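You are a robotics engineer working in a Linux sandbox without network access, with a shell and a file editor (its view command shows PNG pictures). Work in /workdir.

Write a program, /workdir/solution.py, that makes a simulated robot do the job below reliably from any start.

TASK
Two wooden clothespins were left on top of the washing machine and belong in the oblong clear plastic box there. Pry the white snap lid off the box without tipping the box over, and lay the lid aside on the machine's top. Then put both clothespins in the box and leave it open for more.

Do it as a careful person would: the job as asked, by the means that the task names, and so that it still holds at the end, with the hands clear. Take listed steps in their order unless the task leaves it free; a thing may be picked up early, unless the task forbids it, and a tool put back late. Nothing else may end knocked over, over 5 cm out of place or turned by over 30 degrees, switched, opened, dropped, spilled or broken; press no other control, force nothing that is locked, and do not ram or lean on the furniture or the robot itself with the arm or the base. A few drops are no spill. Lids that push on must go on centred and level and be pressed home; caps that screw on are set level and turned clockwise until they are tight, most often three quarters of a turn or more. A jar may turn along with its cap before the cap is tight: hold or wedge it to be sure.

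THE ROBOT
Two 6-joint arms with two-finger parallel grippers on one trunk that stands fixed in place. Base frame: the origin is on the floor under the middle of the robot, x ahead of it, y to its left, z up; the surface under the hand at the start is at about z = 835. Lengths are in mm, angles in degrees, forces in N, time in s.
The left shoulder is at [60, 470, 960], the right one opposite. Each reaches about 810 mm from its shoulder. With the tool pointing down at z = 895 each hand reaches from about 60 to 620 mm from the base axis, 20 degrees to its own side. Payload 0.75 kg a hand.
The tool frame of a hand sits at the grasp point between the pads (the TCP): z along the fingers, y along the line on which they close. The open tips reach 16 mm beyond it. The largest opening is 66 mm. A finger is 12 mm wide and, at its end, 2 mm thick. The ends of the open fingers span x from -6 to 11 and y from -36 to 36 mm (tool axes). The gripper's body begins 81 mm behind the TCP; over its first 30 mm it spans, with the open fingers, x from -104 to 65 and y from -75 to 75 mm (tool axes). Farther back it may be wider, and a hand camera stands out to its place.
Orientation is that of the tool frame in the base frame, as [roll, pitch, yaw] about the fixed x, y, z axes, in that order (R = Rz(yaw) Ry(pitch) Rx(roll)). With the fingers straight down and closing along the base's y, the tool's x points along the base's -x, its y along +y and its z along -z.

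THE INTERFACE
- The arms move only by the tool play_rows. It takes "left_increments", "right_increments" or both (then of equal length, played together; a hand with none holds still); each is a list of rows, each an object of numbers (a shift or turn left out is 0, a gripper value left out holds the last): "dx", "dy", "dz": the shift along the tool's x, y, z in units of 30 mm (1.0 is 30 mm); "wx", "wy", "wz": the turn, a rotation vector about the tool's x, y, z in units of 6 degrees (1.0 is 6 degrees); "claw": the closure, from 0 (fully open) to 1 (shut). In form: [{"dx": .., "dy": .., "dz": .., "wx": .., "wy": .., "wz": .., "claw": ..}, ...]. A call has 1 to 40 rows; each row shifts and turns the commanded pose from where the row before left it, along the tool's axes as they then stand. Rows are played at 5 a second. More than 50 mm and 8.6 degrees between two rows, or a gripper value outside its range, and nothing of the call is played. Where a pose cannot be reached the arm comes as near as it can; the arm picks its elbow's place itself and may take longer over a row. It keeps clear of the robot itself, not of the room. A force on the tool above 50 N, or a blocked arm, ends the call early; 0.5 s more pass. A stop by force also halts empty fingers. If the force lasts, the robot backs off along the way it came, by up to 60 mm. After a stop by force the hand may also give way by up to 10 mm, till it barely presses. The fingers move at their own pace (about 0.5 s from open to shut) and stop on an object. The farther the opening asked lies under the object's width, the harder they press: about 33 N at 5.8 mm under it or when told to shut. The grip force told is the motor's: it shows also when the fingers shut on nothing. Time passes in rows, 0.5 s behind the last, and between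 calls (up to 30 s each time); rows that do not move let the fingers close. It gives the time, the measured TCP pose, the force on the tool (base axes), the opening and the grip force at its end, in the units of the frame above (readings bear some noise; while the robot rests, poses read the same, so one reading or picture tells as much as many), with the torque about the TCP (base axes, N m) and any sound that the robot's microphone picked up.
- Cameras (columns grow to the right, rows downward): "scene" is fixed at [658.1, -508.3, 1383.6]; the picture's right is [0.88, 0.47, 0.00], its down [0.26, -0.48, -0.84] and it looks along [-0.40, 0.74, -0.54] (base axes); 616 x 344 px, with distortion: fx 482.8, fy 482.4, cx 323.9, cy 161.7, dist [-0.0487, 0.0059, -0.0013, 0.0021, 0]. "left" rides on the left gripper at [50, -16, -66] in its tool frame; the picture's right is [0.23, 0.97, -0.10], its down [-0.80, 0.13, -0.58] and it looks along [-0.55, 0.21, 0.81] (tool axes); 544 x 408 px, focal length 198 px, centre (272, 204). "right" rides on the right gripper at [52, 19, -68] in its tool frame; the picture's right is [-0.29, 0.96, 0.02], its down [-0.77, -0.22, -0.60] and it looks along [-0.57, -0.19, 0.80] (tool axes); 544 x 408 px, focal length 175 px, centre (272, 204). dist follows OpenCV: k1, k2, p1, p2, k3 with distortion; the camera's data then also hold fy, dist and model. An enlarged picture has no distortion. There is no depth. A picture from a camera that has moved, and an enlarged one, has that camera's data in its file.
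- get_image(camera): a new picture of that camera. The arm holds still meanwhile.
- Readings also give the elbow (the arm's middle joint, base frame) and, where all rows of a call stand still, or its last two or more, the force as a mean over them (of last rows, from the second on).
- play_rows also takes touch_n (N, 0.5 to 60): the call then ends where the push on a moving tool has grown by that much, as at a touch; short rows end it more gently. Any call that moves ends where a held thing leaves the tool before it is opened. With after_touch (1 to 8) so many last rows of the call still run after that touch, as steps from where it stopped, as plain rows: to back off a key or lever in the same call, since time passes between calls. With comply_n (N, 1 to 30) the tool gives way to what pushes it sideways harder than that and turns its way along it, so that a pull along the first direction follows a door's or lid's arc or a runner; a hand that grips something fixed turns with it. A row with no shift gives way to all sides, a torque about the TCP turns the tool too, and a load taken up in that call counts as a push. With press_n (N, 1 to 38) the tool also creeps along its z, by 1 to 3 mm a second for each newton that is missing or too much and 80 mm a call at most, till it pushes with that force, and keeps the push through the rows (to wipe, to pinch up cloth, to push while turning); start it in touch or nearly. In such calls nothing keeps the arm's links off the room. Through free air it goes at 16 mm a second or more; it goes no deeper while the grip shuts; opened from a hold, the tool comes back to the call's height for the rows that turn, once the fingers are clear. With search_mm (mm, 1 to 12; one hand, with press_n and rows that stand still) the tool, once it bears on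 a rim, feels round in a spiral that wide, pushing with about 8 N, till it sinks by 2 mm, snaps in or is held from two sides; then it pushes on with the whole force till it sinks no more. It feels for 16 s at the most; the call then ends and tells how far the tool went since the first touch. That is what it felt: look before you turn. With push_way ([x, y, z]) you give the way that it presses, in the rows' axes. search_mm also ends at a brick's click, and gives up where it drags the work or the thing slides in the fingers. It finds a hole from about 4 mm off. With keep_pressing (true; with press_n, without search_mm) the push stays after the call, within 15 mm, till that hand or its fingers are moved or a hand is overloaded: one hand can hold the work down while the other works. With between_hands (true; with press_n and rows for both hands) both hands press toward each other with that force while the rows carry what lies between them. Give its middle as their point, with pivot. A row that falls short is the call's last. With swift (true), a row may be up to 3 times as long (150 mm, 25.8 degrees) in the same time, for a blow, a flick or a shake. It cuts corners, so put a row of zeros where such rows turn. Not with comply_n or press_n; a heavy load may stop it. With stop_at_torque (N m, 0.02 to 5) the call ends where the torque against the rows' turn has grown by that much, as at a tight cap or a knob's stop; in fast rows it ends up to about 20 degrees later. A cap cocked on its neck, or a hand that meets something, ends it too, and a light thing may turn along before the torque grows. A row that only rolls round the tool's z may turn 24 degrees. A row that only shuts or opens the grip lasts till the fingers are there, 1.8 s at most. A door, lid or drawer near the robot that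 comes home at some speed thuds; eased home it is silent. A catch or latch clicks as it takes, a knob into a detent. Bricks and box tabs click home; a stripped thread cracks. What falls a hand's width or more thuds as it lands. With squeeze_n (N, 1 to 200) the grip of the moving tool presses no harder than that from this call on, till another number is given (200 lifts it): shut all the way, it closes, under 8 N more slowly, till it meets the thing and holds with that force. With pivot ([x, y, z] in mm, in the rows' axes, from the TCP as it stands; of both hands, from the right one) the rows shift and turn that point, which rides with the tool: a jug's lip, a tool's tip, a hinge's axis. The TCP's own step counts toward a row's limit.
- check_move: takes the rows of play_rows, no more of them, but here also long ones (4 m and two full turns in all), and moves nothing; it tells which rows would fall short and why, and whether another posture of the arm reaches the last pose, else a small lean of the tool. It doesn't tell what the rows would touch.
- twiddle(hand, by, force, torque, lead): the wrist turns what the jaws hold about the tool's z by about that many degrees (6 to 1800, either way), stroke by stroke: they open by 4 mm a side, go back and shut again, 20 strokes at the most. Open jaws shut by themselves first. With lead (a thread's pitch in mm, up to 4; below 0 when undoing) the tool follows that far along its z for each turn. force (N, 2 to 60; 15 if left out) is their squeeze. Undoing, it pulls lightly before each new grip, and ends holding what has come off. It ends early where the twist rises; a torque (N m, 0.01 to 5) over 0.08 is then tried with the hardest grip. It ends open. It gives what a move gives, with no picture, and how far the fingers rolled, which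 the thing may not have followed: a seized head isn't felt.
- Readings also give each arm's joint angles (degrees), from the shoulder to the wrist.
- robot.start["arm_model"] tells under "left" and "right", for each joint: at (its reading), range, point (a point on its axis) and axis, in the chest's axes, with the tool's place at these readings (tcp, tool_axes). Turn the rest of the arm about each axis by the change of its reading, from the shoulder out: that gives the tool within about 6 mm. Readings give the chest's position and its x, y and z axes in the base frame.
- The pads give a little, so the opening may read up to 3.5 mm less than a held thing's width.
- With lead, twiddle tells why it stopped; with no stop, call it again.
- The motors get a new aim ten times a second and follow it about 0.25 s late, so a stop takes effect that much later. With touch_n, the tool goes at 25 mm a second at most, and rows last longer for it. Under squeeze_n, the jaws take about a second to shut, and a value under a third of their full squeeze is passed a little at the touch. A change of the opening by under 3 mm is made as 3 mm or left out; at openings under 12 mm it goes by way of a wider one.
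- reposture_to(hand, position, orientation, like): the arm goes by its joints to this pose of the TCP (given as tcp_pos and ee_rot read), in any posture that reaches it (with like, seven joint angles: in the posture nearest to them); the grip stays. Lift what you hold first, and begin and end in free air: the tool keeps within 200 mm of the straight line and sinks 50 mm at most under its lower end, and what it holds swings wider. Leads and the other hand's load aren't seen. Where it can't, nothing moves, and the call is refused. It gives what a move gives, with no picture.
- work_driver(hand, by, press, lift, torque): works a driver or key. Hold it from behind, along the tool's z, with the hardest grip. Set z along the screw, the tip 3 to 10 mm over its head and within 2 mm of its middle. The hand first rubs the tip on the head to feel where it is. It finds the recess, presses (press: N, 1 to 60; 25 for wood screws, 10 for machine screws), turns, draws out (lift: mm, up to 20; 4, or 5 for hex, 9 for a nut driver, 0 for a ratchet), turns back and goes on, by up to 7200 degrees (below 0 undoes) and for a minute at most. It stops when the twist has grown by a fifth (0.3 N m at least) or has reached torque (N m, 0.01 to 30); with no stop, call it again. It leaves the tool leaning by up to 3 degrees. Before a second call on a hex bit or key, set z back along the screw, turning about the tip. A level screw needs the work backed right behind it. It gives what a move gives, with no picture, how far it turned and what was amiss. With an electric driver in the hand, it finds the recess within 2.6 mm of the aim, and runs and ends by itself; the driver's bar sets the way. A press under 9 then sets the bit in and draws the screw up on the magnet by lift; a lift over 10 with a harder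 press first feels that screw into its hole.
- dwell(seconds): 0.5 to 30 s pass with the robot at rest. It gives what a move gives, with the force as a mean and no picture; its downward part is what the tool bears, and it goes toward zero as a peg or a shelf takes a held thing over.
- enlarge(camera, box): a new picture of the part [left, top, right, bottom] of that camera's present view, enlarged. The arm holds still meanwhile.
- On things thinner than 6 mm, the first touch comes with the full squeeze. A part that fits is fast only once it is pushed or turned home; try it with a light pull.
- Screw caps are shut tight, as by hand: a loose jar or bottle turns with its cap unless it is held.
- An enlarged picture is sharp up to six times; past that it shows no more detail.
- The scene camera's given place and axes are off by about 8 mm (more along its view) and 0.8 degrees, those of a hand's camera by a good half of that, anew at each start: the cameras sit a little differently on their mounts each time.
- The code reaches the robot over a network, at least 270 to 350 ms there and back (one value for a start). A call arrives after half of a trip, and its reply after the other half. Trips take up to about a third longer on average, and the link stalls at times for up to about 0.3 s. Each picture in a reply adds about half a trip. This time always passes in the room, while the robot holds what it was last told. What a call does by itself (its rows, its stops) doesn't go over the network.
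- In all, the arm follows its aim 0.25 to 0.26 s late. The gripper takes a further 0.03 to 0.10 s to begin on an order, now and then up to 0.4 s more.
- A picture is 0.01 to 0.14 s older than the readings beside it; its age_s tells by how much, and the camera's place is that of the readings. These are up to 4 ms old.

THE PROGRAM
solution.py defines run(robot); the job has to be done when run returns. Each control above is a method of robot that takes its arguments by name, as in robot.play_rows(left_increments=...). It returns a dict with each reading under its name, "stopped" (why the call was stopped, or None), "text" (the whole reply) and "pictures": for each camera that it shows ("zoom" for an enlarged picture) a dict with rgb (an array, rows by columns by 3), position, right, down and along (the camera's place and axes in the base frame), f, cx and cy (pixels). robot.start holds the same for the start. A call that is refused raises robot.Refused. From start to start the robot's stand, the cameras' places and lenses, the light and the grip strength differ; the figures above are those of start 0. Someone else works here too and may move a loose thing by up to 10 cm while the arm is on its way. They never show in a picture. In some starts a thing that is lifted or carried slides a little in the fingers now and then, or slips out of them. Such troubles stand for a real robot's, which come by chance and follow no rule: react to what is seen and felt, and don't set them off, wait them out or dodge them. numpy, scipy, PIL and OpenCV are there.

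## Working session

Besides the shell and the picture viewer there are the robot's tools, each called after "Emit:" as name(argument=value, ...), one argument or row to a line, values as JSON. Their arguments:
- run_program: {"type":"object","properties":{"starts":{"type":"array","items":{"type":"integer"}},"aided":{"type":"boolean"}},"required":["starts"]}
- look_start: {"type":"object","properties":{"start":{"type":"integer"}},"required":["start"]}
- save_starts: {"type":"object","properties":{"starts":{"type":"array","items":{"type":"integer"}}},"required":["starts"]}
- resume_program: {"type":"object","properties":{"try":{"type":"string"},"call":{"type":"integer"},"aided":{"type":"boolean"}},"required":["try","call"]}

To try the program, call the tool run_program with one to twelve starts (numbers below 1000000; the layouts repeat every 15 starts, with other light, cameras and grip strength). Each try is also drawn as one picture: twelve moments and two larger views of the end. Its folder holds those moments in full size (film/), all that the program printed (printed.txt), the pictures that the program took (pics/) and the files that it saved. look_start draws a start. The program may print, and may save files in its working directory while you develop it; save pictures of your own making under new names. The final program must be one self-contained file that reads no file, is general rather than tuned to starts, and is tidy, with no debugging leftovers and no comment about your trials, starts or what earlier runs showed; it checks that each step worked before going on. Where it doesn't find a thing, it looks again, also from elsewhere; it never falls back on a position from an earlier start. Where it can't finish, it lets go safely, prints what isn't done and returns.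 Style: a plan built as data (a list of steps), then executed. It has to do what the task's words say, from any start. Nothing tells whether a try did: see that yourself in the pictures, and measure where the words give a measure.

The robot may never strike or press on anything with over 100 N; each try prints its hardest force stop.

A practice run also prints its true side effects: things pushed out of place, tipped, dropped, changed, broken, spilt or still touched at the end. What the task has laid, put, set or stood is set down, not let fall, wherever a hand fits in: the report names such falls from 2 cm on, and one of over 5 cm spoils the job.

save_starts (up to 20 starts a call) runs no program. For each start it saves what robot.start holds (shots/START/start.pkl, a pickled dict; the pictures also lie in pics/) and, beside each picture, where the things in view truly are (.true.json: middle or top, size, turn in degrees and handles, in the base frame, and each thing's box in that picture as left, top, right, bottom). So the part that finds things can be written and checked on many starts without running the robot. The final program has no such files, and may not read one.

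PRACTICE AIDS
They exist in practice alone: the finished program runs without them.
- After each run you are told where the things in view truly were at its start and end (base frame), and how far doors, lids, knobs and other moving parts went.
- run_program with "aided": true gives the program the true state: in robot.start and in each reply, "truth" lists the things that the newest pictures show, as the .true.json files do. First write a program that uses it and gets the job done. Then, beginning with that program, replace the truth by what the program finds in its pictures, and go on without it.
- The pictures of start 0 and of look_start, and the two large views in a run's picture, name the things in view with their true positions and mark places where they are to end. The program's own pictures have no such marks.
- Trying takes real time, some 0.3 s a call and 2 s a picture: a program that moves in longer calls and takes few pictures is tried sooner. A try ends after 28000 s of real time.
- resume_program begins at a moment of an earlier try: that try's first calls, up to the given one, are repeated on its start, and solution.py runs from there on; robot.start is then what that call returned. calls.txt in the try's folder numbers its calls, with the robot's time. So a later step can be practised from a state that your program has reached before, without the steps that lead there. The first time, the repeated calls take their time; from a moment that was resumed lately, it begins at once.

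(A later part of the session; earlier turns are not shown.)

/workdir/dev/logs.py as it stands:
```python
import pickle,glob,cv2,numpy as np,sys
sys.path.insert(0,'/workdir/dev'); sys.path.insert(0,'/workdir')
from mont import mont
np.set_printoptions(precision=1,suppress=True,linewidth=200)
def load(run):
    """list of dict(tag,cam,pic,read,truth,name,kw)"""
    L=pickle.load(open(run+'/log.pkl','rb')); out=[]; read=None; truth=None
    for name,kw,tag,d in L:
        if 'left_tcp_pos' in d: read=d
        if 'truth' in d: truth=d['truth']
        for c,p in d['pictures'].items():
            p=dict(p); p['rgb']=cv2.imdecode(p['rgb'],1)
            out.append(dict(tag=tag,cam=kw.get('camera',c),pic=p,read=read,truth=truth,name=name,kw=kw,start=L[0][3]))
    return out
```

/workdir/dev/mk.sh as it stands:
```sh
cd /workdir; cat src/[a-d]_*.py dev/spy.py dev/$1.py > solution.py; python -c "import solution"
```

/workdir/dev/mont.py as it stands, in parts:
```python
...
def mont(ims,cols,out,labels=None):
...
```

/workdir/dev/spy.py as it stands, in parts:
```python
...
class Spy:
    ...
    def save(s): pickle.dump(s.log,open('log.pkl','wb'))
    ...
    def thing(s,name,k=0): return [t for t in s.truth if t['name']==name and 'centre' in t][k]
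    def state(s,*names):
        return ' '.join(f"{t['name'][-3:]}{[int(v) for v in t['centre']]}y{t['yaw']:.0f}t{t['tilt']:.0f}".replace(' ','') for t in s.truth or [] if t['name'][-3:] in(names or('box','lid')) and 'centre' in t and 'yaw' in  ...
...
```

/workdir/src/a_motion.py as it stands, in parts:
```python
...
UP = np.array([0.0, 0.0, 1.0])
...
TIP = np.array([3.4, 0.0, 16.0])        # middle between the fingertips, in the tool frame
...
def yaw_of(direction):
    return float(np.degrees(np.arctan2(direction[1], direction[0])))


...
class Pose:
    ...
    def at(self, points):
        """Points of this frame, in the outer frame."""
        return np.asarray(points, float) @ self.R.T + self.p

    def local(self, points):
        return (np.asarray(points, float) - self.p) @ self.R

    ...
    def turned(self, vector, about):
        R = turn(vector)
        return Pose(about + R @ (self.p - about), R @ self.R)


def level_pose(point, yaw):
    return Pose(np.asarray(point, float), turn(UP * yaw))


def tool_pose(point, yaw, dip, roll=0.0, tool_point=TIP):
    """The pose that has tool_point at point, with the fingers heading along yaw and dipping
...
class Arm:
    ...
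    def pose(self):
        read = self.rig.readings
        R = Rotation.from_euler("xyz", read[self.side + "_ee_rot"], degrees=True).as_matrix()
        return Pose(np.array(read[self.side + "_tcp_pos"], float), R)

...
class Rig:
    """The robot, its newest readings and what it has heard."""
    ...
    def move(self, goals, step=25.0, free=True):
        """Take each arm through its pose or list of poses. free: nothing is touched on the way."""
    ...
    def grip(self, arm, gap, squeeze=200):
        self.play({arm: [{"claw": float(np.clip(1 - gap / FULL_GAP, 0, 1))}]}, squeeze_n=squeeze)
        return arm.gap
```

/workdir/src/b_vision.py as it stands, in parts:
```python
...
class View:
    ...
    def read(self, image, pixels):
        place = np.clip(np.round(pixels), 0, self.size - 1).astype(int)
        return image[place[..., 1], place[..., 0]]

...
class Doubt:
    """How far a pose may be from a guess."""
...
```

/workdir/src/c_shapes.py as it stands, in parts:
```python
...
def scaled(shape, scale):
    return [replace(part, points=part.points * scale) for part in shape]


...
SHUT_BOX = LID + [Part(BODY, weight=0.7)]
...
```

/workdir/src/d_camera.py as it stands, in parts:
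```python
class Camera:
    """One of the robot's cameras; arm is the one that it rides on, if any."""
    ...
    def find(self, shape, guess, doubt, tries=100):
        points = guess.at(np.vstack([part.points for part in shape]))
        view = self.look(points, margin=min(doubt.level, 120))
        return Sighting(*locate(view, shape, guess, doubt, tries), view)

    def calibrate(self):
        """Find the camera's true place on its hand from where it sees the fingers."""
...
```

Emit:
run_program(
  starts=[0,1,3],
  aided=true,
)

```text
start 0: the program ran to its end; ended at 68 s after 40 calls; force stops 0; side effects: none; picture: runs/015_start0/film.png
truly, at the start (base frame, mm): food box middle [416.0, -8.0, 877.0], turned 96.0 degrees; wooden clothespin middle [438.0, 168.0, 854.0], turned 96.0 degrees; wooden clothespin middle [534.0, 173.0, 854.0], turned -161.0 degrees; lid middle [416.0, -8.0, 906.0], turned 96.0 degrees; washing machine program dial middle [290.0, 4.0, 773.0], turned to -0.0 degrees (shut 0.0, open 315.0); washing machine power button middle [314.0, -149.0, 757.0], slid to -0.0 (shut 0.0, open 2.0); washing machine soap drawer middle [362.0, 193.0, 766.0], slid to 0.0 (shut 0.0, open 200.0); washing machine start button middle [325.0, -254.0, 757.0], slid to -0.0 (shut 0.0, open 2.0)
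truly, at the end (base frame, mm): food box middle [413.0, 0.0, 877.0], turned 95.0 degrees; wooden clothespin middle [438.0, 168.0, 854.0], turned 96.0 degrees; food box top [413.0, 0.0, 851.0], turned 95.0 degrees; wooden clothespin middle [534.0, 173.0, 854.0], turned -161.0 degrees; lid middle [548.0, -60.0, 865.0], turned 94.0 degrees; apple cider bottle middle [803.0, -150.0, 954.0], turned 97.0 degrees; washing machine program dial middle [290.0, 4.0, 773.0], turned to -0.0 degrees (shut 0.0, open 315.0); washing machine soap drawer middle [362.0, 193.0, 766.0], slid to 0.0 (shut 0.0, open 200.0); washing machine power button middle [314.0, -149.0, 757.0], slid to -0.0 (shut 0.0, open 2.0); washing machine start button middle [325.0, -254.0, 757.0], slid to -0.0 (shut 0.0, open 2.0); pillar candle middle [778.0, 60.0, 882.0], turned 44.0 degrees; cider vinegar bottle middle [757.0, 172.0, 954.0], turned -44.0 degrees
truly, parts that move: washing machine program dial turns from 0 (shut) to 315 (open) degrees: -0 at the start, -0 to -0 on the way, -0 at the end; washing machine power button slides from 0 (shut) to 2 (open) mm: -0 at the start, -0 to -0 on the way, -0 at the end; washing machine soap drawer slides from 0 (shut) to 200 (open) mm: 0 at the start, 0 to 0 on the way, 0 at the end; washing machine start button slides from 0 (shut) to 2 (open) mm: -0 at the start, -0 to -0 on the way, -0 at the end; tumble dryer start button slides from 0 (shut) to 2 (open) mm: -0 at the start, -0 to -0 on the way, -0 at the end
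[True, True] scale [1.038, 1.038] 1.049 [0.71, 0.65, 0.68, 0.76, 0.74]
in box[416,-8,877]y96t0 lid[416,-8,906]y96t0 | [-0.9 -1.7  1.6] [ 0.4  0.8 -0.3] 66.1 []
grip box[417,-7,877]y95t0 lid[417,-7,906]y95t0 | [-0.9 -1.7  1.6] [ 1.3  1.7 -0.5] 47.3 []
tip in box [-75.7   0.1  31.3]
under box[418,-7,877]y94t1 lid[418,-7,907]y94t1 | [ 0.6  0.7 -0. ] [ 1.1  1.9 -0.5] 46.8 []
lever in box [74.9  0.2 33.2]
rise box[419,-7,878]y94t1 lid[418,-7,907]y94t1 | [ 1.3  0.7 -3. ] [ 1.2  1.9 -0.5] 46.8 []
8 21 box[418,-7,878]y94t1 lid[418,-7,907]y94t1 | [ 1.1  0.4 -2.7] [ 1.2  1.8 -0.5] 46.8 []
14 21 box[419,-7,878]y94t1 lid[419,-7,907]y94t1 | [ 1.7  0.2 -2.8] [ 1.5  1.8 -0.6] 46.8 []
20 21 box[419,-8,878]y94t1 lid[419,-8,908]y94t1 | [ 2.  -0.3 -1.5] [ 1.4  1.8 -0.7] 46.8 []
20 27 box[416,-8,879]y95t1 lid[416,-8,910]y95t3 | [ 1.3 -0.6 -4. ] [-0.2  3.4 -0.6] 46.8 ['pop']
unload box[417,-8,877]y94t0 lid[417,-8,911]y94t3 | [-1.8 -2.3 -1. ] [ 0.6  2.8 -0.4] 46.8 ['pop']
out box[417,-8,877]y94t0 lid[418,-8,912]y94t4 | [ 0.2  0.4 -0.3] [ 1.1  2.7 -0.1] 46.8 ['pop']
lift box[413,0,877]y95t0 lid[416,-8,940]y95t5 | [0.  0.8 1.4] [-0.5  1.7 -2.3] 46.5 ['pop']
carried box[413,0,877]y95t0 lid[543,-64,941]y93t5 | [0.2 0.4 1.4] [-0.9  1.8 -3. ] 46.2 ['pop']
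tip in lid [-76.3   1.5  28.7] 0.78
down box[413,0,877]y95t0 lid[547,-62,874]y93t6 | [0.2 0.4 1.4] [1.  2.5 7. ] 46.2 ['pop']
open box[413,0,877]y95t0 lid[548,-60,865]y94t0 | [0.3 0.6 1.4] [3.9 2.  7.2] 65.5 ['pop']
away box[413,0,877]y95t0 lid[548,-60,865]y94t0 | [0.3 0.6 1.4] [-0.1 -0.9 -5. ] 66.1 ['pop']

start 1: the program ran to its end; ended at 73 s after 43 calls; force stops 0; side effects: food box was pushed out of place; picture: runs/015_start1/film.png
truly, at the start (base frame, mm): food box middle [438.0, -64.0, 872.0], turned 93.0 degrees; wooden clothespin middle [470.0, 110.0, 850.0], turned 93.0 degrees; wooden clothespin middle [559.0, 108.0, 850.0], turned -176.0 degrees; lid middle [438.0, -64.0, 900.0], turned 93.0 degrees; washing machine soap drawer middle [395.0, 140.0, 762.0], slid to 0.0 (shut 0.0, open 200.0); washing machine power button middle [329.0, -199.0, 753.0], slid to -0.0 (shut 0.0, open 2.0); washing machine program dial middle [313.0, -45.0, 769.0], turned to -0.0 degrees (shut 0.0, open 315.0); washing machine start button middle [334.0, -304.0, 753.0], slid to -0.0 (shut 0.0, open 2.0); apple cider bottle middle [726.0, 170.0, 950.0], turned -51.0 degrees
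truly, at the end (base frame, mm): food box middle [564.0, -123.0, 872.0], turned 92.0 degrees; wooden clothespin middle [470.0, 110.0, 850.0], turned 93.0 degrees; wooden clothespin middle [559.0, 108.0, 850.0], turned -176.0 degrees; lid middle [564.0, -123.0, 900.0], turned 92.0 degrees; washing machine program dial middle [313.0, -45.0, 769.0], turned to -0.0 degrees (shut 0.0, open 315.0); washing machine soap drawer middle [395.0, 140.0, 762.0], slid to 0.0 (shut 0.0, open 200.0); pillar candle middle [784.0, -101.0, 880.0], turned 145.0 degrees; washing machine start button middle [334.0, -304.0, 753.0], slid to -0.0 (shut 0.0, open 2.0); apple cider bottle middle [726.0, 170.0, 950.0], turned -51.0 degrees; plug middle [871.0, -464.0, 866.0], turned -89.0 degrees
truly, parts that move: washing machine soap drawer slides from 0 (shut) to 200 (open) mm: 0 at the start, 0 to 0 on the way, 0 at the end; washing machine power button slides from 0 (shut) to 2 (open) mm: -0 at the start, -0 to -0 on the way, -0 at the end; washing machine program dial turns from 0 (shut) to 315 (open) degrees: -0 at the start, -0 to -0 on the way, -0 at the end; washing machine start button slides from 0 (shut) to 2 (open) mm: -0 at the start, -0 to -0 on the way, -0 at the end
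[True, True] scale [0.997, 0.993] 1.0 [0.77, 0.85, 0.59, 0.84, 0.7]
in box[438,-64,872]y93t0 lid[438,-64,900]y93t0 | [ 1.  -0.8 -0.9] [ 0.6  0.3 -0.2] 65.9 []
grip box[439,-63,872]y92t0 lid[439,-63,900]y92t0 | [ 1.  -0.8 -0.9] [ 1.8  1.4 -0.1] 45.1 []
tip in box [-72.2  -0.1  29.4]
under box[439,-63,872]y92t0 lid[439,-63,900]y92t0 | [ 0.2  1.  -1.9] [ 1.9  1.4 -0.1] 45.1 []
lever in box [71.9 -0.2 29.7]
rise box[439,-63,872]y92t0 lid[439,-63,900]y92t0 | [-0.5  0.7 -2.8] [ 2.1  1.  -0.1] 45.1 []
8 21 box[439,-63,872]y92t0 lid[439,-63,900]y92t0 | [-0.7  0.4 -2.6] [ 2.3  1.  -0.2] 45.1 []
14 21 box[439,-63,872]y92t0 lid[439,-63,900]y92t0 | [-0.7  0.2 -2.7] [ 2.3  1.  -0.3] 45.1 []
20 21 box[439,-63,872]y92t0 lid[439,-63,900]y92t0 | [-0.8 -0.1 -2.9] [ 2.7  1.  -0.5] 45.1 []
20 27 box[440,-63,872]y92t0 lid[440,-63,900]y92t0 | [-0.7 -0.4 -6.6] [ 2.9  1.1 -0.5] 45.1 []
20 33 box[440,-63,872]y92t0 lid[439,-63,900]y92t0 | [-1.3 -0.3 -7.1] [ 2.9  1.1 -0.5] 45.1 []
26 39 box[440,-63,873]y92t1 lid[440,-64,901]y92t1 | [-0.2  0.2 -5.1] [ 3.1  1.3 -0.8] 44.9 []
30 45 box[441,-63,874]y92t2 lid[441,-64,902]y92t2 | [-0.1  0.1 -3.9] [ 3.3  1.  -1. ] 44.9 []
unload box[440,-62,875]y92t2 lid[439,-63,903]y92t2 | [-1.9 -0.3 -3.8] [ 2.7  2.2 -0. ] 44.9 []
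out box[440,-62,875]y92t2 lid[439,-63,903]y92t2 | [ 0.5  0.3 -1.9] [2.7 2.3 0.2] 44.9 []
lift box[434,-66,901]y92t7 lid[434,-63,929]y92t7 | [1.  0.5 2.2] [-1.3 -0.7 -2.9] 44.9 []
carried box[554,-128,903]y93t6 lid[554,-125,930]y93t6 | [0.9 1.3 1.1] [-2.7  0.5 -3.7] 44.9 []
tip in lid [-75.1  -2.6  28.7] 0.76
down box[563,-124,873]y92t1 lid[563,-124,900]y92t1 | [0.9 1.3 1.1] [ 5.5  5.  30.2] 44.8 []
open box[564,-123,872]y92t0 lid[564,-123,900]y92t0 | [1.  1.5 1.4] [2.2 2.  8. ] 65.9 []
away box[564,-123,872]y92t0 lid[564,-123,900]y92t0 | [1.  1.5 1.4] [-0.2 -1.  -1.7] 65.8 []

start 3: the program crashed; ended at 38 s after 22 calls; force stops 1, the hardest at 50 N; side effects: food box is still touched; food box/cap is still touched; picture: runs/015_start3/film.png
truly, at the start (base frame, mm): food box middle [430.0, -175.0, 885.0], turned 84.0 degrees; wooden clothespin middle [487.0, -8.0, 862.0], turned 84.0 degrees; wooden clothespin middle [584.0, -25.0, 862.0], turned 179.0 degrees; lid middle [430.0, -175.0, 914.0], turned 84.0 degrees; washing machine power button middle [301.0, -293.0, 766.0], slid to -0.0 (shut 0.0, open 2.0); washing machine soap drawer middle [418.0, 32.0, 775.0], slid to 0.0 (shut 0.0, open 200.0); washing machine program dial middle [308.0, -138.0, 782.0], turned to -0.0 degrees (shut 0.0, open 315.0); white vinegar bottle middle [748.0, -391.0, 962.0], turned -142.0 degrees
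truly, at the end (base frame, mm): food box middle [431.0, -178.0, 887.0], turned 85.0 degrees; wooden clothespin middle [487.0, -8.0, 862.0], turned 84.0 degrees; wooden clothespin middle [584.0, -25.0, 862.0], turned 179.0 degrees; lid middle [430.0, -178.0, 925.0], turned 85.0 degrees; washing machine power button middle [301.0, -293.0, 766.0], slid to -0.0 (shut 0.0, open 2.0); washing machine program dial middle [308.0, -138.0, 782.0], turned to -0.0 degrees (shut 0.0, open 315.0); washing machine soap drawer middle [418.0, 32.0, 775.0], slid to 0.0 (shut 0.0, open 200.0); white vinegar bottle middle [748.0, -391.0, 962.0], turned -142.0 degrees; pillar candle middle [790.0, -260.0, 890.0], turned 76.0 degrees
truly, parts that move: washing machine power button slides from 0 (shut) to 2 (open) mm: -0 at the start, -0 to -0 on the way, -0 at the end; washing machine soap drawer slides from 0 (shut) to 200 (open) mm: 0 at the start, 0 to 0 on the way, 0 at the end; washing machine program dial turns from 0 (shut) to 315 (open) degrees: -0 at the start, -0 to -0 on the way, -0 at the end; tumble dryer start button slides from 0 (shut) to 2 (open) mm: -0 at the start, -0 to -0 on the way, -0 at the end
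[True, True] scale [1.029, 1.014] 1.031 [0.75, 0.74, 0.72, 0.79, 0.67]
in box[430,-175,885]y84t0 lid[430,-175,914]y84t0 | [-0.4 -0.7  1.7] [-0.3 -0.4 -0.8] 66.0 []
grip box[431,-175,886]y84t0 lid[431,-175,914]y84t0 | [-0.4 -0.7  1.7] [ 0.8 -0.1 -0.9] 47.2 []
tip in box [-75.3   0.1  30.5]
under box[431,-176,886]y84t0 lid[431,-175,914]y84t0 | [ 0.7  0.5 -0.7] [ 0.8 -0.1 -1. ] 47.2 []
lever in box [74.   1.1 31.1]
rise box[431,-176,885]y84t0 lid[431,-176,914]y84t0 | [ 1.9  0.2 -5.1] [ 0.7 -0.4 -1.1] 47.2 []
8 21 box[431,-176,886]y84t0 lid[431,-176,914]y84t0 | [ 1.5  0.2 -4.4] [ 1.1 -0.3 -1. ] 47.2 []
14 21 box[431,-176,886]y84t0 lid[431,-176,915]y84t0 | [ 1.1 -0.1 -4.2] [ 1.6 -0.4 -0.9] 47.2 []
20 21 box[432,-176,886]y84t0 lid[432,-176,914]y84t0 | [ 0.1 -0.5 -5.1] [ 2.  -0.8 -1.2] 47.2 []
20 27 box[432,-176,886]y84t0 lid[432,-176,914]y84t0 | [ 1.2 -0.  -4. ] [ 2.1 -0.9 -1.4] 47.2 []
20 33 box[432,-176,886]y84t0 lid[432,-176,914]y84t0 | [ 1.9  0.9 -4.2] [ 1.9 -0.5 -1.4] 47.2 []
Traceback (most recent call last):
  File "solution.py", line 626, in run
    rig.move({L:b@lever(-1,7,dip),R:R.goal},step=4,free=False); say(F,dip)
    ~~~~~~~~^^^^^^^^^^^^^^^^^^^^^^^^^^^^^^^^^^^^^^^^^^^^^^^^^^
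  File "solution.py", line 265, in move
    self.play(rows)
    ~~~~~~~~~^^^^^^
  File "solution.py", line 256, in play
    raise Setback(f"a move ended early ({trouble})")
<run_path>.Setback: a move ended early (stopped in row 3 (left hand): the force on the tool passed its limit at 50 N (the readings are from after the stop); the commanded pose is now the measured one)
```

```bash
cd /workdir && cat > dev/t.py <<'EOF'
exec(open('/workdir/dev/v0.py').read())
ims=[]
for k in(0,1,3):
    L=pickle.load(open(f'runs/015_start{k}/log.pkl','rb'))
    for i,(n,kw,tag,d) in enumerate(L):
        if tag in('grip','under') and n=='play_rows': print(k,i,d['left_ft_force'],d['left_ft_torque'],d['left_finger_gap'],d['right_ft_force'],d['right_grip_force'],d.get('heard'))
    ims+=[e['pic']['rgb'][:,:,::-1] for e in load(f'runs/015_start{k}') if e['tag'] in('grip','under','pop')]
ims+=[e['pic']['rgb'][:,:,::-1] for e in load(f'runs/015_start0') if e['tag'] in('lifted','openscene','openhand')]
mont(ims,4,'dev/m1.png')
EOF
python dev/t.py; head -20 runs/015_start1/calls.txt
```

```text
0 14 [-11.9, 10.2, 4.8] [-0.1, 0.01, -0.31] 66.1 [-9.4, -6.1, 2.5] 31.3 None
0 16 [0.1, 2.1, -11.3] [-0.25, 0.07, -0.18] 66.1 [-8.6, -5.6, 2.1] 31.5 None
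0 17 [-3.0, 9.5, -10.4] [0.25, 0.07, 0.11] 66.1 [-7.7, -13.5, 3.2] 31.8 None
0 18 [-0.6, 14.8, -8.8] [0.36, 0.14, -0.41] 66.1 [-9.7, -21.2, 3.3] 31.1 None
0 19 [-2.5, 20.6, -11.2] [0.36, 0.16, -0.18] 66.1 [-10.9, -26.6, 1.9] 33.0 None
0 20 [-1.4, 18.2, -11.4] [0.31, 0.22, -0.16] 66.1 [-8.1, -23.7, 2.6] 31.2 pop
1 14 [-13.3, 10.8, 3.2] [-0.23, 0.13, -0.23] 65.9 [-14.4, -6.7, 2.8] 30.0 None
1 16 [0.2, 1.8, -8.7] [-0.08, 0.07, -0.05] 65.9 [-14.1, -7.5, 2.4] 30.0 None
1 17 [-0.6, 8.9, -8.7] [-0.03, 0.18, -0.22] 65.9 [-11.0, -11.4, 2.5] 29.8 None
1 18 [-1.9, 14.1, -9.3] [0.26, 0.17, -0.14] 65.9 [-9.3, -17.7, 2.6] 30.3 None
1 19 [-2.4, 20.1, -10.0] [0.28, 0.19, -0.25] 65.9 [-0.4, -21.6, 3.6] 29.8 None
1 20 [1.2, 17.5, -9.0] [0.39, 0.37, -0.21] 65.9 [-1.7, -20.3, 3.6] 30.1 None
1 21 [-1.6, 19.0, -8.7] [0.41, 0.26, -0.03] 65.9 [-2.1, -20.1, 3.1] 30.2 None
1 22 [-16.5, 36.5, 0.0] [0.57, 0.03, 0.36] 66.1 [-3.5, -26.1, 1.4] 29.2 None
1 23 [-18.7, 41.1, -1.5] [0.51, 0.04, 0.42] 66.1 [-3.7, -31.6, 1.0] 30.0 None
3 14 [-18.6, 19.9, 3.6] [-0.09, 0.22, -0.37] 66.0 [-11.4, -2.7, 1.4] 33.2 None
3 16 [-0.7, 1.5, -9.1] [0.0, -0.14, 0.48] 66.0 [-10.4, -3.1, 1.6] 33.2 None
3 17 [5.7, 3.8, -9.3] [0.18, -0.03, 0.32] 66.0 [-8.7, -9.9, 2.9] 33.1 None
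3 18 [1.7, 14.1, -8.8] [0.36, -0.11, 0.49] 66.0 [-13.7, -13.7, 1.2] 33.2 None
3 19 [13.3, 9.0, -7.8] [0.67, -0.12, 0.07] 66.0 [-10.6, -20.0, 2.6] 33.1 None
3 20 [-14.9, 36.5, 0.9] [0.41, -0.16, 0.47] 66.0 [-10.3, -20.7, 1.2] 32.6 None
3 21 [-19.6, 39.7, 0.5] [0.23, -0.18, 0.41] 66.0 [-10.8, -19.3, 2.7] 32.8 None
3 22 [3.7, -3.4, 1.1] [0.19, -0.07, -0.01] 66.0 [0.9, -0.1, 0.3] 32.5 pop
1 0.2 s enlarge
2 1.1 s enlarge
3 2.0 s enlarge
4 11.4 s play_rows
5 11.7 s enlarge
6 12.9 s enlarge
7 16.2 s play_rows
8 16.8 s enlarge
9 17.7 s enlarge
10 21.2 s play_rows
11 23.0 s play_rows
12 23.4 s enlarge
13 24.3 s enlarge
14 27.4 s play_rows
15 27.7 s enlarge
16 30.0 s play_rows
17 31.0 s play_rows
18 32.1 s play_rows
19 33.2 s play_rows
20 34.9 s play_rows
```

View /workdir/dev/m1.png

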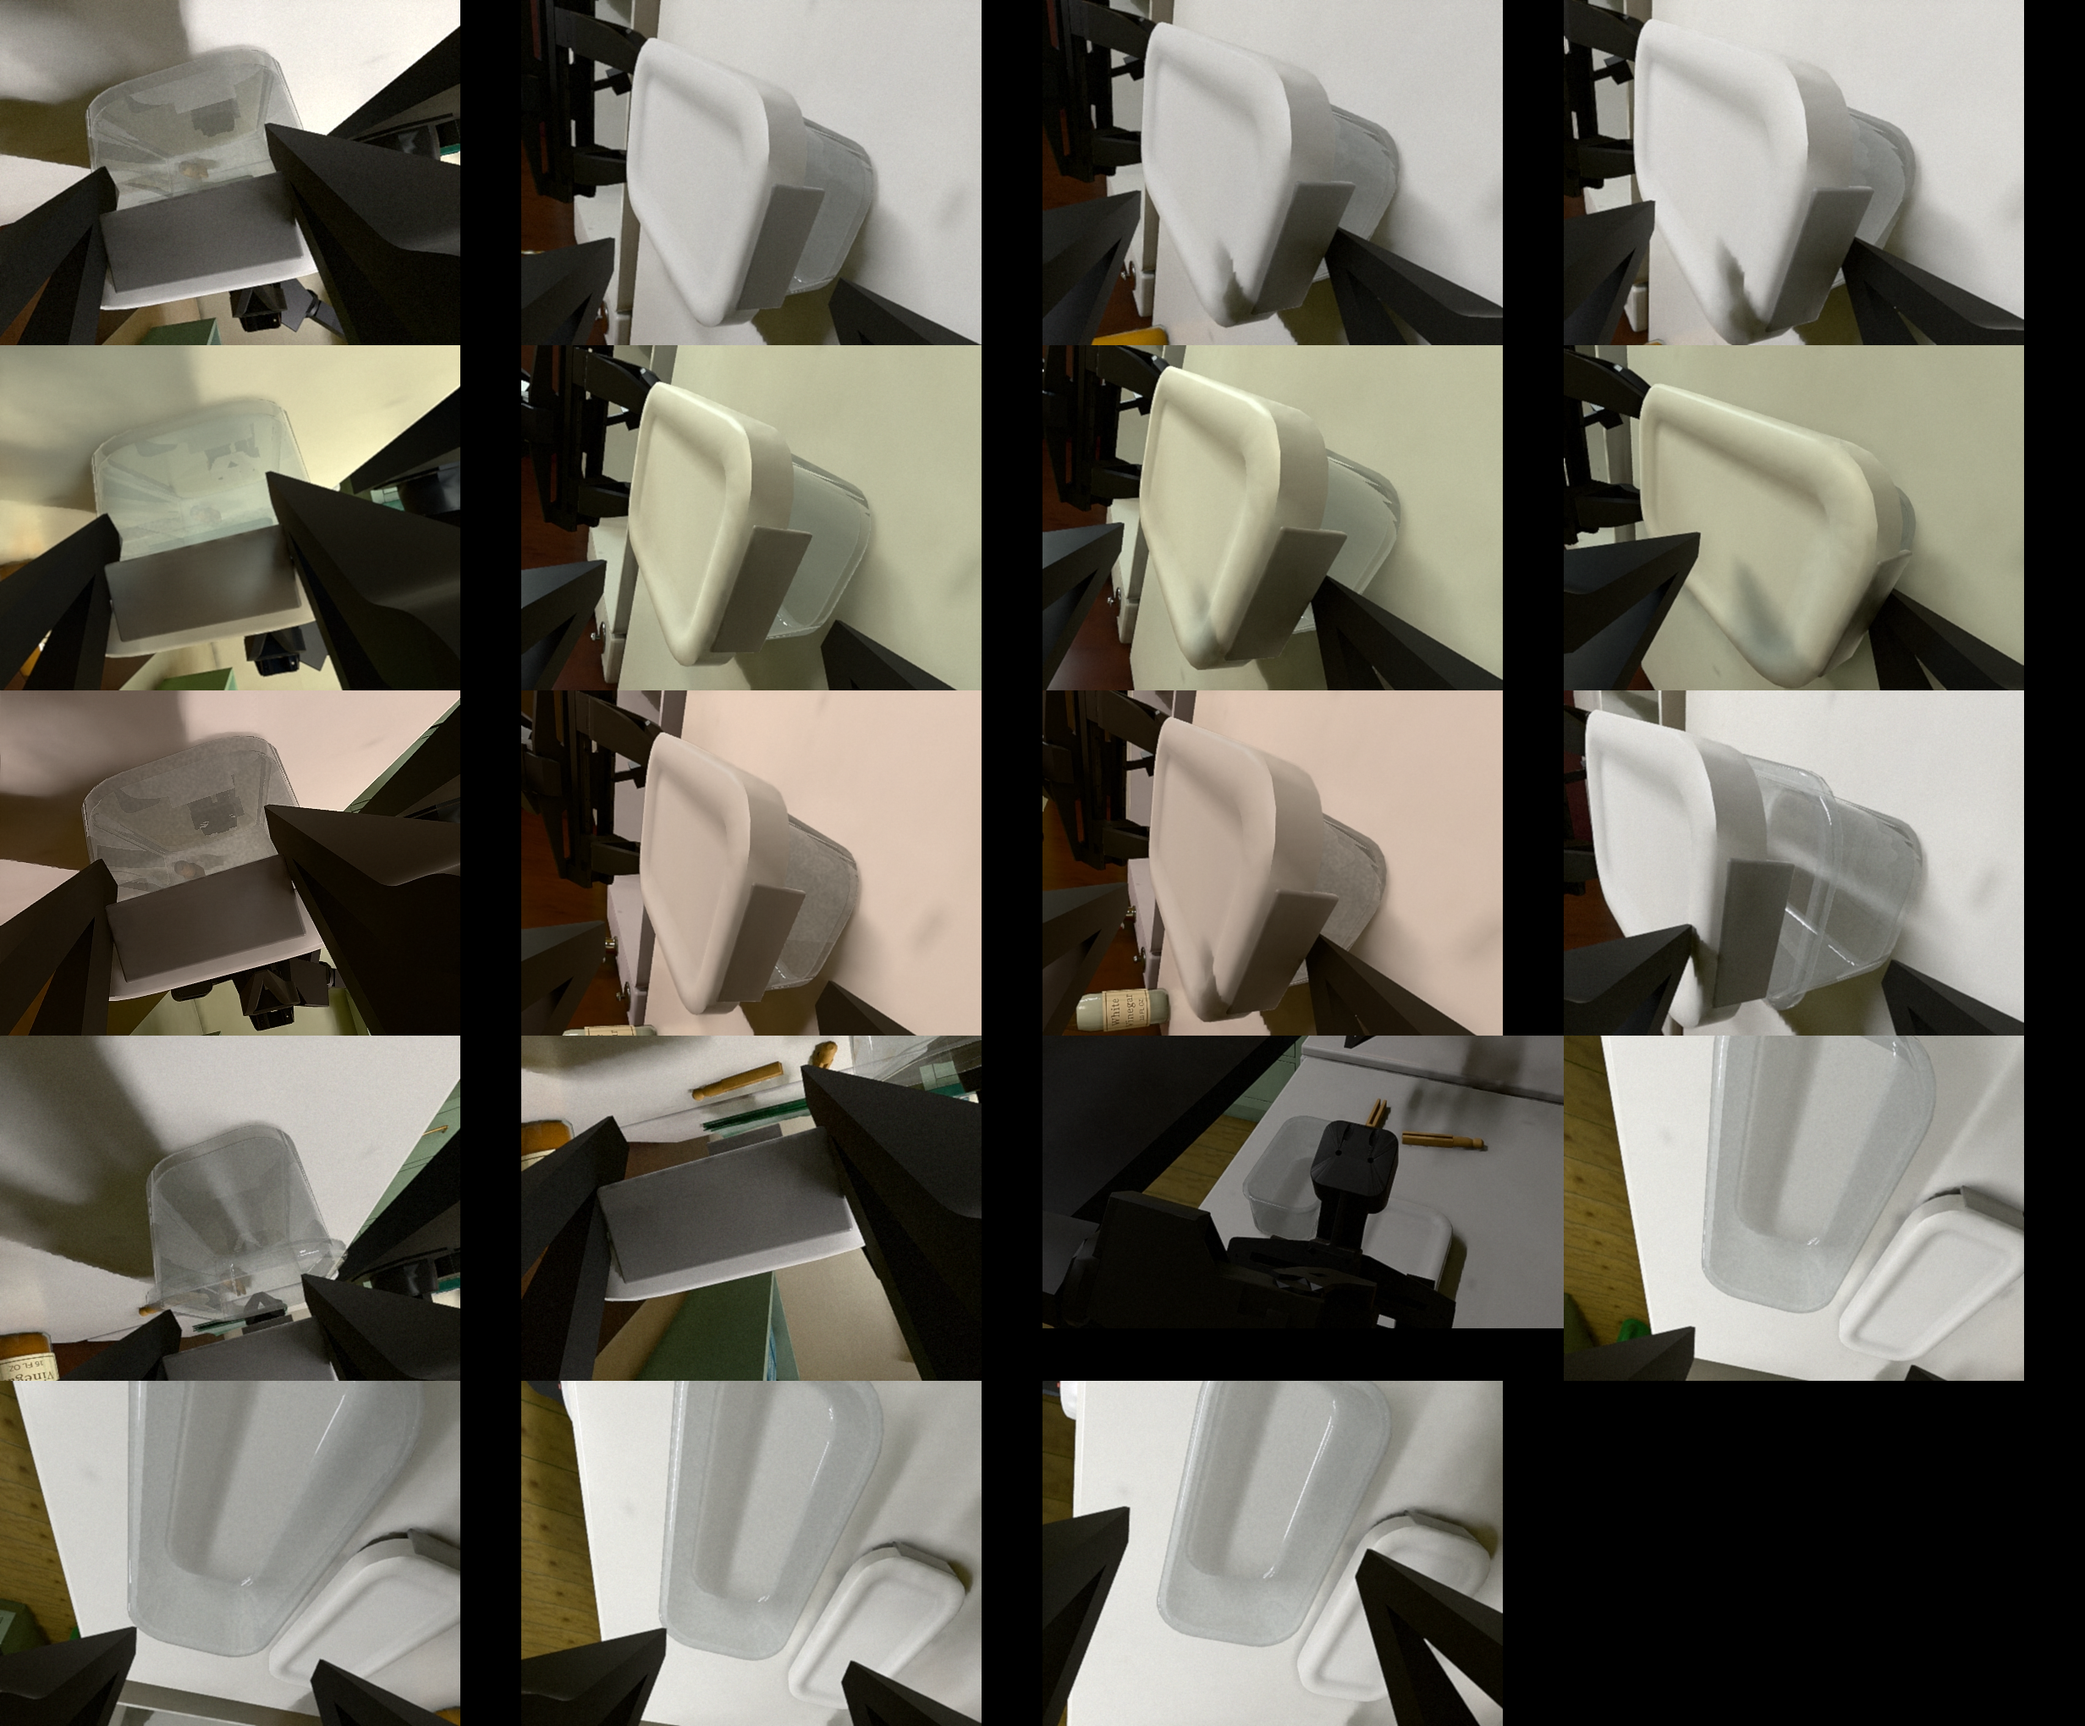

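```bash
cd /workdir && cat > dev/c3.py <<'EOF'
LOWER_TIP=TIP+(0,33,0)
EXPS=['push','roll15','pitch14','roll35','pitch21']
def run(robot):
    r=Spy(robot); rig=Rig(r); L,R=rig.arms; out=open('out.txt','w')
    scene=Camera(rig,'scene'); cam={a:Camera(rig,a.side,a) for a in rig.arms}
    def say(*a): print(*a,r.state(),'|',L.pose.p-L.goal.p,R.pose.p-R.goal.p,round(R.gap,1),np.array(rig.readings['left_ft_force']),rig.heard[-1:],file=out,flush=True)
    try:
        r.tag='cal'; ok=[c.calibrate() for c in cam.values()]
        r.tag='scene'; s=scene.find(SHUT_BOX,level_pose([450,-40,845],90),Doubt(180,25,35,.7),600); box=level_pose(s.pose.p,yaw_of(s.pose.R[:,0])); k=r.thing('lid')['size'][0]/162; shape=scaled(SHUT_BOX,k)
        def hold(back=0,up=0): return tool_pose([-72.5*k-back,0,33*k+up],0,39)
        def lever(back=0,up=0,dip=21,yaw=0): return tool_pose([72*k+back,3,31.5*k+up],180+yaw,dip,-90,np.array([8.2,33,16.]))
        rig.move({R:box@hold(85,115),L:box@lever(85,90)})
        far={a:cam[a].find(shape,box,Doubt(35,35,8,5),200) for a in rig.arms}
        rig.move({R:far[R].pose@hold(32,6),L:far[L].pose@lever(35,8)},step=15)
        B=cam[R].find(shape,far[R].pose,Doubt(15,15,1.5,1)).pose; b=far[L].pose
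        rig.move({R:[B@hold(15),B@hold()]},step=5,free=False); rig.grip(R,0); say('grip'); u=box.R[:,0]; Rg=R.goal
        for name in EXPS:
            dip=14 if name=='pitch14' else 21 if name in('pitch21','push') else 17; yaw=int(name[4:]) if name[:4]=='roll' else 0
            rig.move({L:b@lever(30,5,dip,yaw)},step=12)
            b=cam[L].find(shape,b,Doubt(15,10,5,3)).pose; rig.heard.clear()
            z=-5 if name=='push' else 1; z2=z if name=='push' else 8
            rig.move({L:[b@lever(18,z,dip,yaw),b@lever(1,z,dip,yaw)]},step=5,free=False)
            rig.move({L:b@lever(-1,z2,dip,yaw)},step=2,free=False); say(name,'rise'); base=L.goal; c=base.at([8.2,33,16.])
            for F in(7,12,17,22,27):
                L.push=-u*F; R.push=u*F
                try:
                    rig.move({L:base,R:Rg},step=4,free=False); say(name,F)
                    if name!='push' and not rig.heard:
                        rig.move({L:base.turned(-b.R[:,0]*22,c) if name[:4]=='roll' else b@lever(-1,z2,dip+12)},step=8,free=False); say(name,F,'stroke')
                except Setback as e: say(str(e)[:90]); break
                if rig.heard: break
                if name!='push':
                    L.push=R.push=np.zeros(3); rig.move({L:base,R:Rg},step=10,free=False)
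            print(name,F,rig.heard)
            L.push=R.push=np.zeros(3)
            rig.move({L:[b@lever(3,z2,dip,yaw),b@lever(4,z,dip,yaw),b@lever(30,z,dip,yaw)],R:Rg},step=8,free=False); say('out')
            if rig.heard:
                rig.move({L:[b@lever(30,60,50),b@lever(-55,60,50),b@lever(-55,36,50)]},step=12,free=False); L.push=-UP*22
                rig.move({L:L.goal},free=False); say('press'); L.push=np.zeros(3); print(rig.heard)
                rig.move({L:[b@lever(-55,60,50),b@lever(30,60,50)]},step=12,free=False)
                if len(rig.heard)<2: break
    finally: r.save()
EOF
sh dev/mk.sh c3
```

```text
(no output)
```

Emit:
run_program(
  starts=[1],
  aided=true,
)

```text
start 1: the program ran to its end; ended at 156 s after 79 calls; force stops 0; side effects: food box/cap is still touched; picture: runs/016_start1/film.png
truly, at the start (base frame, mm): food box middle [438.0, -64.0, 872.0], turned 93.0 degrees; wooden clothespin middle [470.0, 110.0, 850.0], turned 93.0 degrees; wooden clothespin middle [559.0, 108.0, 850.0], turned -176.0 degrees; lid middle [438.0, -64.0, 900.0], turned 93.0 degrees; washing machine soap drawer middle [395.0, 140.0, 762.0], slid to 0.0 (shut 0.0, open 200.0); washing machine power button middle [329.0, -199.0, 753.0], slid to -0.0 (shut 0.0, open 2.0); washing machine program dial middle [313.0, -45.0, 769.0], turned to -0.0 degrees (shut 0.0, open 315.0); washing machine start button middle [334.0, -304.0, 753.0], slid to -0.0 (shut 0.0, open 2.0); apple cider bottle middle [726.0, 170.0, 950.0], turned -51.0 degrees
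truly, at the end (base frame, mm): food box middle [427.0, -59.0, 872.0], turned 94.0 degrees; wooden clothespin middle [470.0, 110.0, 850.0], turned 93.0 degrees; wooden clothespin middle [559.0, 108.0, 850.0], turned -176.0 degrees; lid middle [427.0, -59.0, 902.0], turned 94.0 degrees; washing machine program dial middle [313.0, -45.0, 769.0], turned to -0.0 degrees (shut 0.0, open 315.0); washing machine soap drawer middle [395.0, 140.0, 762.0], slid to 0.0 (shut 0.0, open 200.0); washing machine start button middle [334.0, -304.0, 753.0], slid to -0.0 (shut 0.0, open 2.0); apple cider bottle middle [726.0, 170.0, 950.0], turned -51.0 degrees; pillar candle middle [784.0, -101.0, 880.0], turned 145.0 degrees
truly, parts that move: washing machine soap drawer slides from 0 (shut) to 200 (open) mm: 0 at the start, 0 to 0 on the way, 0 at the end; washing machine power button slides from 0 (shut) to 2 (open) mm: -0 at the start, -0 to -0 on the way, -0 at the end; washing machine program dial turns from 0 (shut) to 315 (open) degrees: -0 at the start, -0 to -0 on the way, -0 at the end; washing machine start button slides from 0 (shut) to 2 (open) mm: -0 at the start, -0 to -0 on the way, -0 at the end
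push 27 []
roll15 17 ['pop']
['pop', 'snap']
pitch14 27 []
roll35 7 []
pitch21 17 ['pop']
['pop']
```

```bash
cd /workdir && cat $(ls -d runs/* | tail -1)/out.txt
```

```text
grip box[438,-63,872]y92t0 lid[438,-63,900]y92t0 | [ 1.3 -1.5 -1.3] [1.6 0.7 0.7] 45.5 [-7.1  6.7  3.9] []
push rise box[438,-63,872]y92t0 lid[438,-63,900]y92t0 | [-0.   0.9 -1.6] [1.6 0.7 0.7] 45.5 [-12.1  10.6   3.9] []
push 7 box[439,-63,872]y92t0 lid[439,-63,900]y92t0 | [ 1.   0.5 -3.4] [1.9 0.6 0.5] 45.5 [-12.8  16.9   2.7] []
push 12 box[439,-63,872]y92t0 lid[439,-63,900]y92t0 | [ 0.9  0.4 -3.7] [2.1 0.5 0.5] 45.5 [-5.4 16.7  3.7] []
push 17 box[439,-63,872]y92t0 lid[439,-63,900]y92t0 | [ 0.3 -0.  -4.2] [2.5 0.8 0.6] 45.5 [-13.7  25.5   3.2] []
push 22 box[440,-63,872]y92t1 lid[439,-63,900]y92t1 | [ 0.6 -0.3 -5.6] [3.2 1.  0.8] 45.5 [-14.3  31.3   2.4] []
push 27 box[440,-63,872]y92t1 lid[440,-63,900]y92t1 | [ 0.5 -0.5 -5.5] [3.9 0.9 1.2] 45.5 [-10.8  33.9   2.3] []
out box[439,-61,872]y93t0 lid[439,-61,900]y93t0 | [-0.9 -0.7 -1.8] [2.7 2.4 0.8] 45.5 [13.4 -9.8 -7.5] []
roll15 rise box[439,-62,873]y93t0 lid[439,-62,900]y93t0 | [-0.8  1.  -7. ] [2.8 2.3 1.2] 45.5 [ -0.2   2.2 -11.5] []
roll15 7 box[440,-61,874]y93t1 lid[440,-62,901]y93t1 | [-0.3  0.6 -5.5] [3.7 2.8 1.4] 45.5 [ 0.6  8.1 -8.7] []
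roll15 7 stroke box[442,-61,875]y92t2 lid[442,-61,903]y92t2 | [ 2.8  1.4 -2.1] [4.7 3.3 2. ] 45.5 [2.7 5.6 4.3] []
roll15 12 box[440,-61,874]y92t1 lid[440,-62,902]y92t1 | [-0.4  0.6 -2.2] [3.3 2.6 0.9] 45.5 [-11.9  20.5   2.5] []
roll15 12 stroke box[441,-62,874]y92t2 lid[441,-63,902]y92t2 | [ 0.9  0.2 -2. ] [3.9 1.6 0.3] 45.5 [1.3 9.8 4.7] []
roll15 17 box[441,-62,874]y92t2 lid[440,-62,902]y92t2 | [-0.4  0.8 -1.8] [4.2 2.5 0.9] 45.4 [-11.4  25.9   3. ] []
roll15 17 stroke box[441,-63,873]y92t1 lid[441,-63,905]y92t4 | [ 0.9 -0.2 -5.2] [4.3 3.  0.9] 45.4 [ 2.6 12.7  4.2] ['pop']
out box[441,-62,872]y93t0 lid[440,-63,907]y92t5 | [ 0.4 -0.5 -0.3] [3.8 3.2 1.7] 45.4 [10.2 -9.  -9.1] ['pop']
press box[440,-62,872]y93t0 lid[440,-62,899]y92t0 | [ -0.3   2.7 -10.4] [3.5 2.2 0. ] 45.4 [-16.1  19.1  27.5] ['snap']
pitch14 rise box[440,-62,872]y93t0 lid[440,-62,900]y93t0 | [-1.3  0.8 -6.4] [3.1 2.7 0.5] 45.4 [-0.7  2.4 -9.8] []
pitch14 7 box[440,-62,872]y93t0 lid[440,-62,900]y93t0 | [-1.4  0.4 -6.2] [3.1 2.7 0.3] 45.4 [-1.6  8.7 -9.2] []
pitch14 7 stroke box[440,-61,872]y93t0 lid[440,-62,900]y92t0 | [-3.1  0.9 -4.6] [3.  2.8 0.2] 45.4 [-0.9  7.  -8. ] []
pitch14 12 box[440,-62,873]y93t1 lid[440,-62,901]y92t1 | [-0.   0.9 -2.9] [ 3.8  2.9 -0.2] 45.4 [-1.2 11.3  3.2] []
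pitch14 12 stroke box[440,-61,872]y93t0 lid[440,-61,900]y92t0 | [-1.8  0.7 -6.1] [ 3.3  3.4 -0.1] 45.4 [ 0.1 12.  -9.6] []
pitch14 17 box[440,-62,872]y93t1 lid[440,-62,900]y92t1 | [-0.3  1.2 -1.1] [ 3.9  3.1 -0.1] 45.4 [ 0.2 12.7  5.2] []
pitch14 17 stroke box[440,-61,872]y93t0 lid[440,-61,900]y92t0 | [-1.2  0.7 -4.1] [ 3.8  3.4 -0.1] 45.4 [-0.3 16.5 -8.4] []
pitch14 22 box[440,-62,873]y93t1 lid[440,-62,901]y92t1 | [-1.2  0.7 -1.7] [ 4.   2.7 -0.2] 45.4 [-4.4 23.3  5.9] []
pitch14 22 stroke box[440,-61,872]y93t0 lid[440,-62,900]y92t0 | [-3.  -0.1 -9.2] [3.8 3.1 0. ] 45.2 [  0.7  17.5 -11.4] []
pitch14 27 box[441,-63,873]y93t1 lid[441,-63,901]y92t1 | [ 1.3  0.1 -0. ] [ 4.6  2.  -0.4] 45.2 [ 5.6 20.7  1.9] []
pitch14 27 stroke box[441,-62,872]y93t0 lid[441,-62,900]y93t0 | [-0.1  0.5 -3.5] [ 4.4  2.9 -0.1] 45.2 [-0.5 24.2 -9.2] []
out box[441,-62,874]y93t2 lid[441,-63,902]y92t2 | [-0.5 -0.9 -0.7] [ 3.8  2.6 -0.2] 45.2 [12.4 -8.6 -8.6] []
roll35 rise box[441,-62,873]y93t1 lid[441,-63,901]y92t1 | [-0.7  2.  -3.9] [ 3.8  2.6 -0.1] 45.1 [ -0.3   0.9 -12. ] []
roll35 7 box[440,-62,873]y93t1 lid[440,-63,901]y93t1 | [-1.3  1.3 -3.4] [ 3.7  2.6 -0.2] 45.1 [ -1.4   6.6 -11.3] []
a move ended early (left hand out of reach, approached as far as the arm can) box[441,-63,875]y93t2 lid[441,-64,902]y92t2 | [0. 0. 0.] [0. 0. 0.] 45.1 [0.3 4.  6.4] []
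out box[429,-59,873]y94t1 lid[429,-60,900]y94t1 | [-7.1 -4.9 -3.9] [-5.3  5.4 -0.1] 45.1 [  7.5 -11.   -7.3] []
pitch21 rise box[430,-61,872]y94t0 lid[430,-61,900]y94t0 | [-5.2 -0.5 -7.8] [-4.5  4.3 -0.1] 45.1 [-1.3  5.5 -9.5] []
pitch21 7 box[430,-61,874]y94t0 lid[429,-61,901]y94t0 | [-5.8 -1.  -7.5] [-4.8  4.2  1.8] 45.1 [ -1.9   9.9 -10. ] []
pitch21 7 stroke box[430,-61,874]y94t0 lid[430,-61,902]y94t0 | [-7.3 -1.3 -9.9] [-4.6  4.1  2.1] 45.1 [-0.6 10.2 -8.2] []
pitch21 12 box[429,-60,874]y94t0 lid[429,-60,902]y94t0 | [-3.6  0.3 -3.8] [-5.5  4.7  2.5] 45.1 [1.4 9.3 4.8] []
pitch21 12 stroke box[429,-60,874]y94t1 lid[429,-60,902]y94t1 | [ -8.7  -0.9 -12. ] [-5.7  4.8  2.3] 45.1 [-0.2 14.5 -8.8] []
pitch21 17 box[429,-61,875]y94t1 lid[429,-60,903]y94t0 | [-2.6 -0.1 -4.7] [-5.8  4.3  3.2] 45.1 [-1.9 17.8  4.4] []
pitch21 17 stroke box[428,-61,874]y94t2 lid[428,-60,904]y94t0 | [ -7.5  -1.5 -11.3] [-6.3  4.8  3.7] 45.1 [-1.3 18.4 -9.2] ['pop']
out box[427,-59,874]y95t1 lid[427,-59,905]y94t1 | [-3.6 -2.3 -5.9] [-6.8  6.4  4.1] 45.1 [12.3 -9.  -7.1] ['pop']
press box[427,-60,872]y94t0 lid[427,-60,901]y94t1 | [-8.4 -1.7 -8.4] [-7.6  5.1  2.7] 44.9 [-3.5  7.2 34. ] ['pop']
```

```bash
cd /workdir && python - <<'EOF'
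s=open('dev/c3.py').read()
i=s.index("        for name in EXPS:")
s=s[:i]+'''        def tip(): return cam[L].find(shape,b,Doubt(10,10,4,4),40).pose.local(L.pose.at([8.2,33,16.]))/k
        for name in EXPS:
            kind,dip,yaw=name
            rig.move({L:b@lever(30,5,dip,yaw)},step=12)
            b=cam[L].find(shape,b,Doubt(15,10,5,3)).pose; rig.heard.clear()
            z=0; z2=15
            rig.move({L:[b@lever(18,z,dip,yaw),b@lever(3,z,dip,yaw)]},step=5,free=False)
            rig.move({L:b@lever(3,z2,dip,yaw)},step=3,free=False); say(name,'rise',tip()); base=b@lever(-1,z2-2,dip,yaw); c=base.at([8.2,33,16.])
            for F in(7,11,15,20,25):
                L.push=-u*F; R.push=u*F
                try:
                    rig.move({L:base,R:Rg},step=4,free=False); say(F,tip())
                    if not rig.heard:
                        rig.move({L:base.turned(-b.R[:,0]*22,c) if kind=='roll' else b@lever(-1,z2-2,dip+14)},step=8,free=False); say(F,'stroke',tip())
                except Setback as e: say(str(e)[:90]); break
                if rig.heard: break
                L.push=R.push=np.zeros(3); rig.move({L:b@lever(1,z2,dip,yaw),R:Rg},step=10,free=False)
            print(name,F,rig.heard)
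            L.push=R.push=np.zeros(3)
            rig.move({L:[b@lever(3,z2,dip,yaw),b@lever(4,z,dip,yaw),b@lever(30,z,dip,yaw)],R:Rg},step=8,free=False); say('out')
            if rig.heard:
                rig.move({L:[b@lever(30,60,50),b@lever(-55,60,50),b@lever(-55,36,50)]},step=12,free=False); L.push=-UP*22
                rig.move({L:L.goal},free=False); L.push=np.zeros(3)
                rig.move({L:[b@lever(-55,60,50),b@lever(30,60,50)]},step=12,free=False)
                if len(rig.heard)<2: break
    finally: r.save()
'''
s=s.replace("EXPS=['push','roll15','pitch14','roll35','pitch21']","EXPS=[('pitch',15,0),('roll',17,15),('pitch',21,0),('roll',17,-12)]")
s=s.replace(",r.state(),'|',L.pose.p-L.goal.p,R.pose.p-R.goal.p,round(R.gap,1),",",r.state('box'),'|',L.pose.p-L.goal.p,")
open('dev/c3.py','w').write(s)
EOF
sh dev/mk.sh c3
```

```text
(no output)
```

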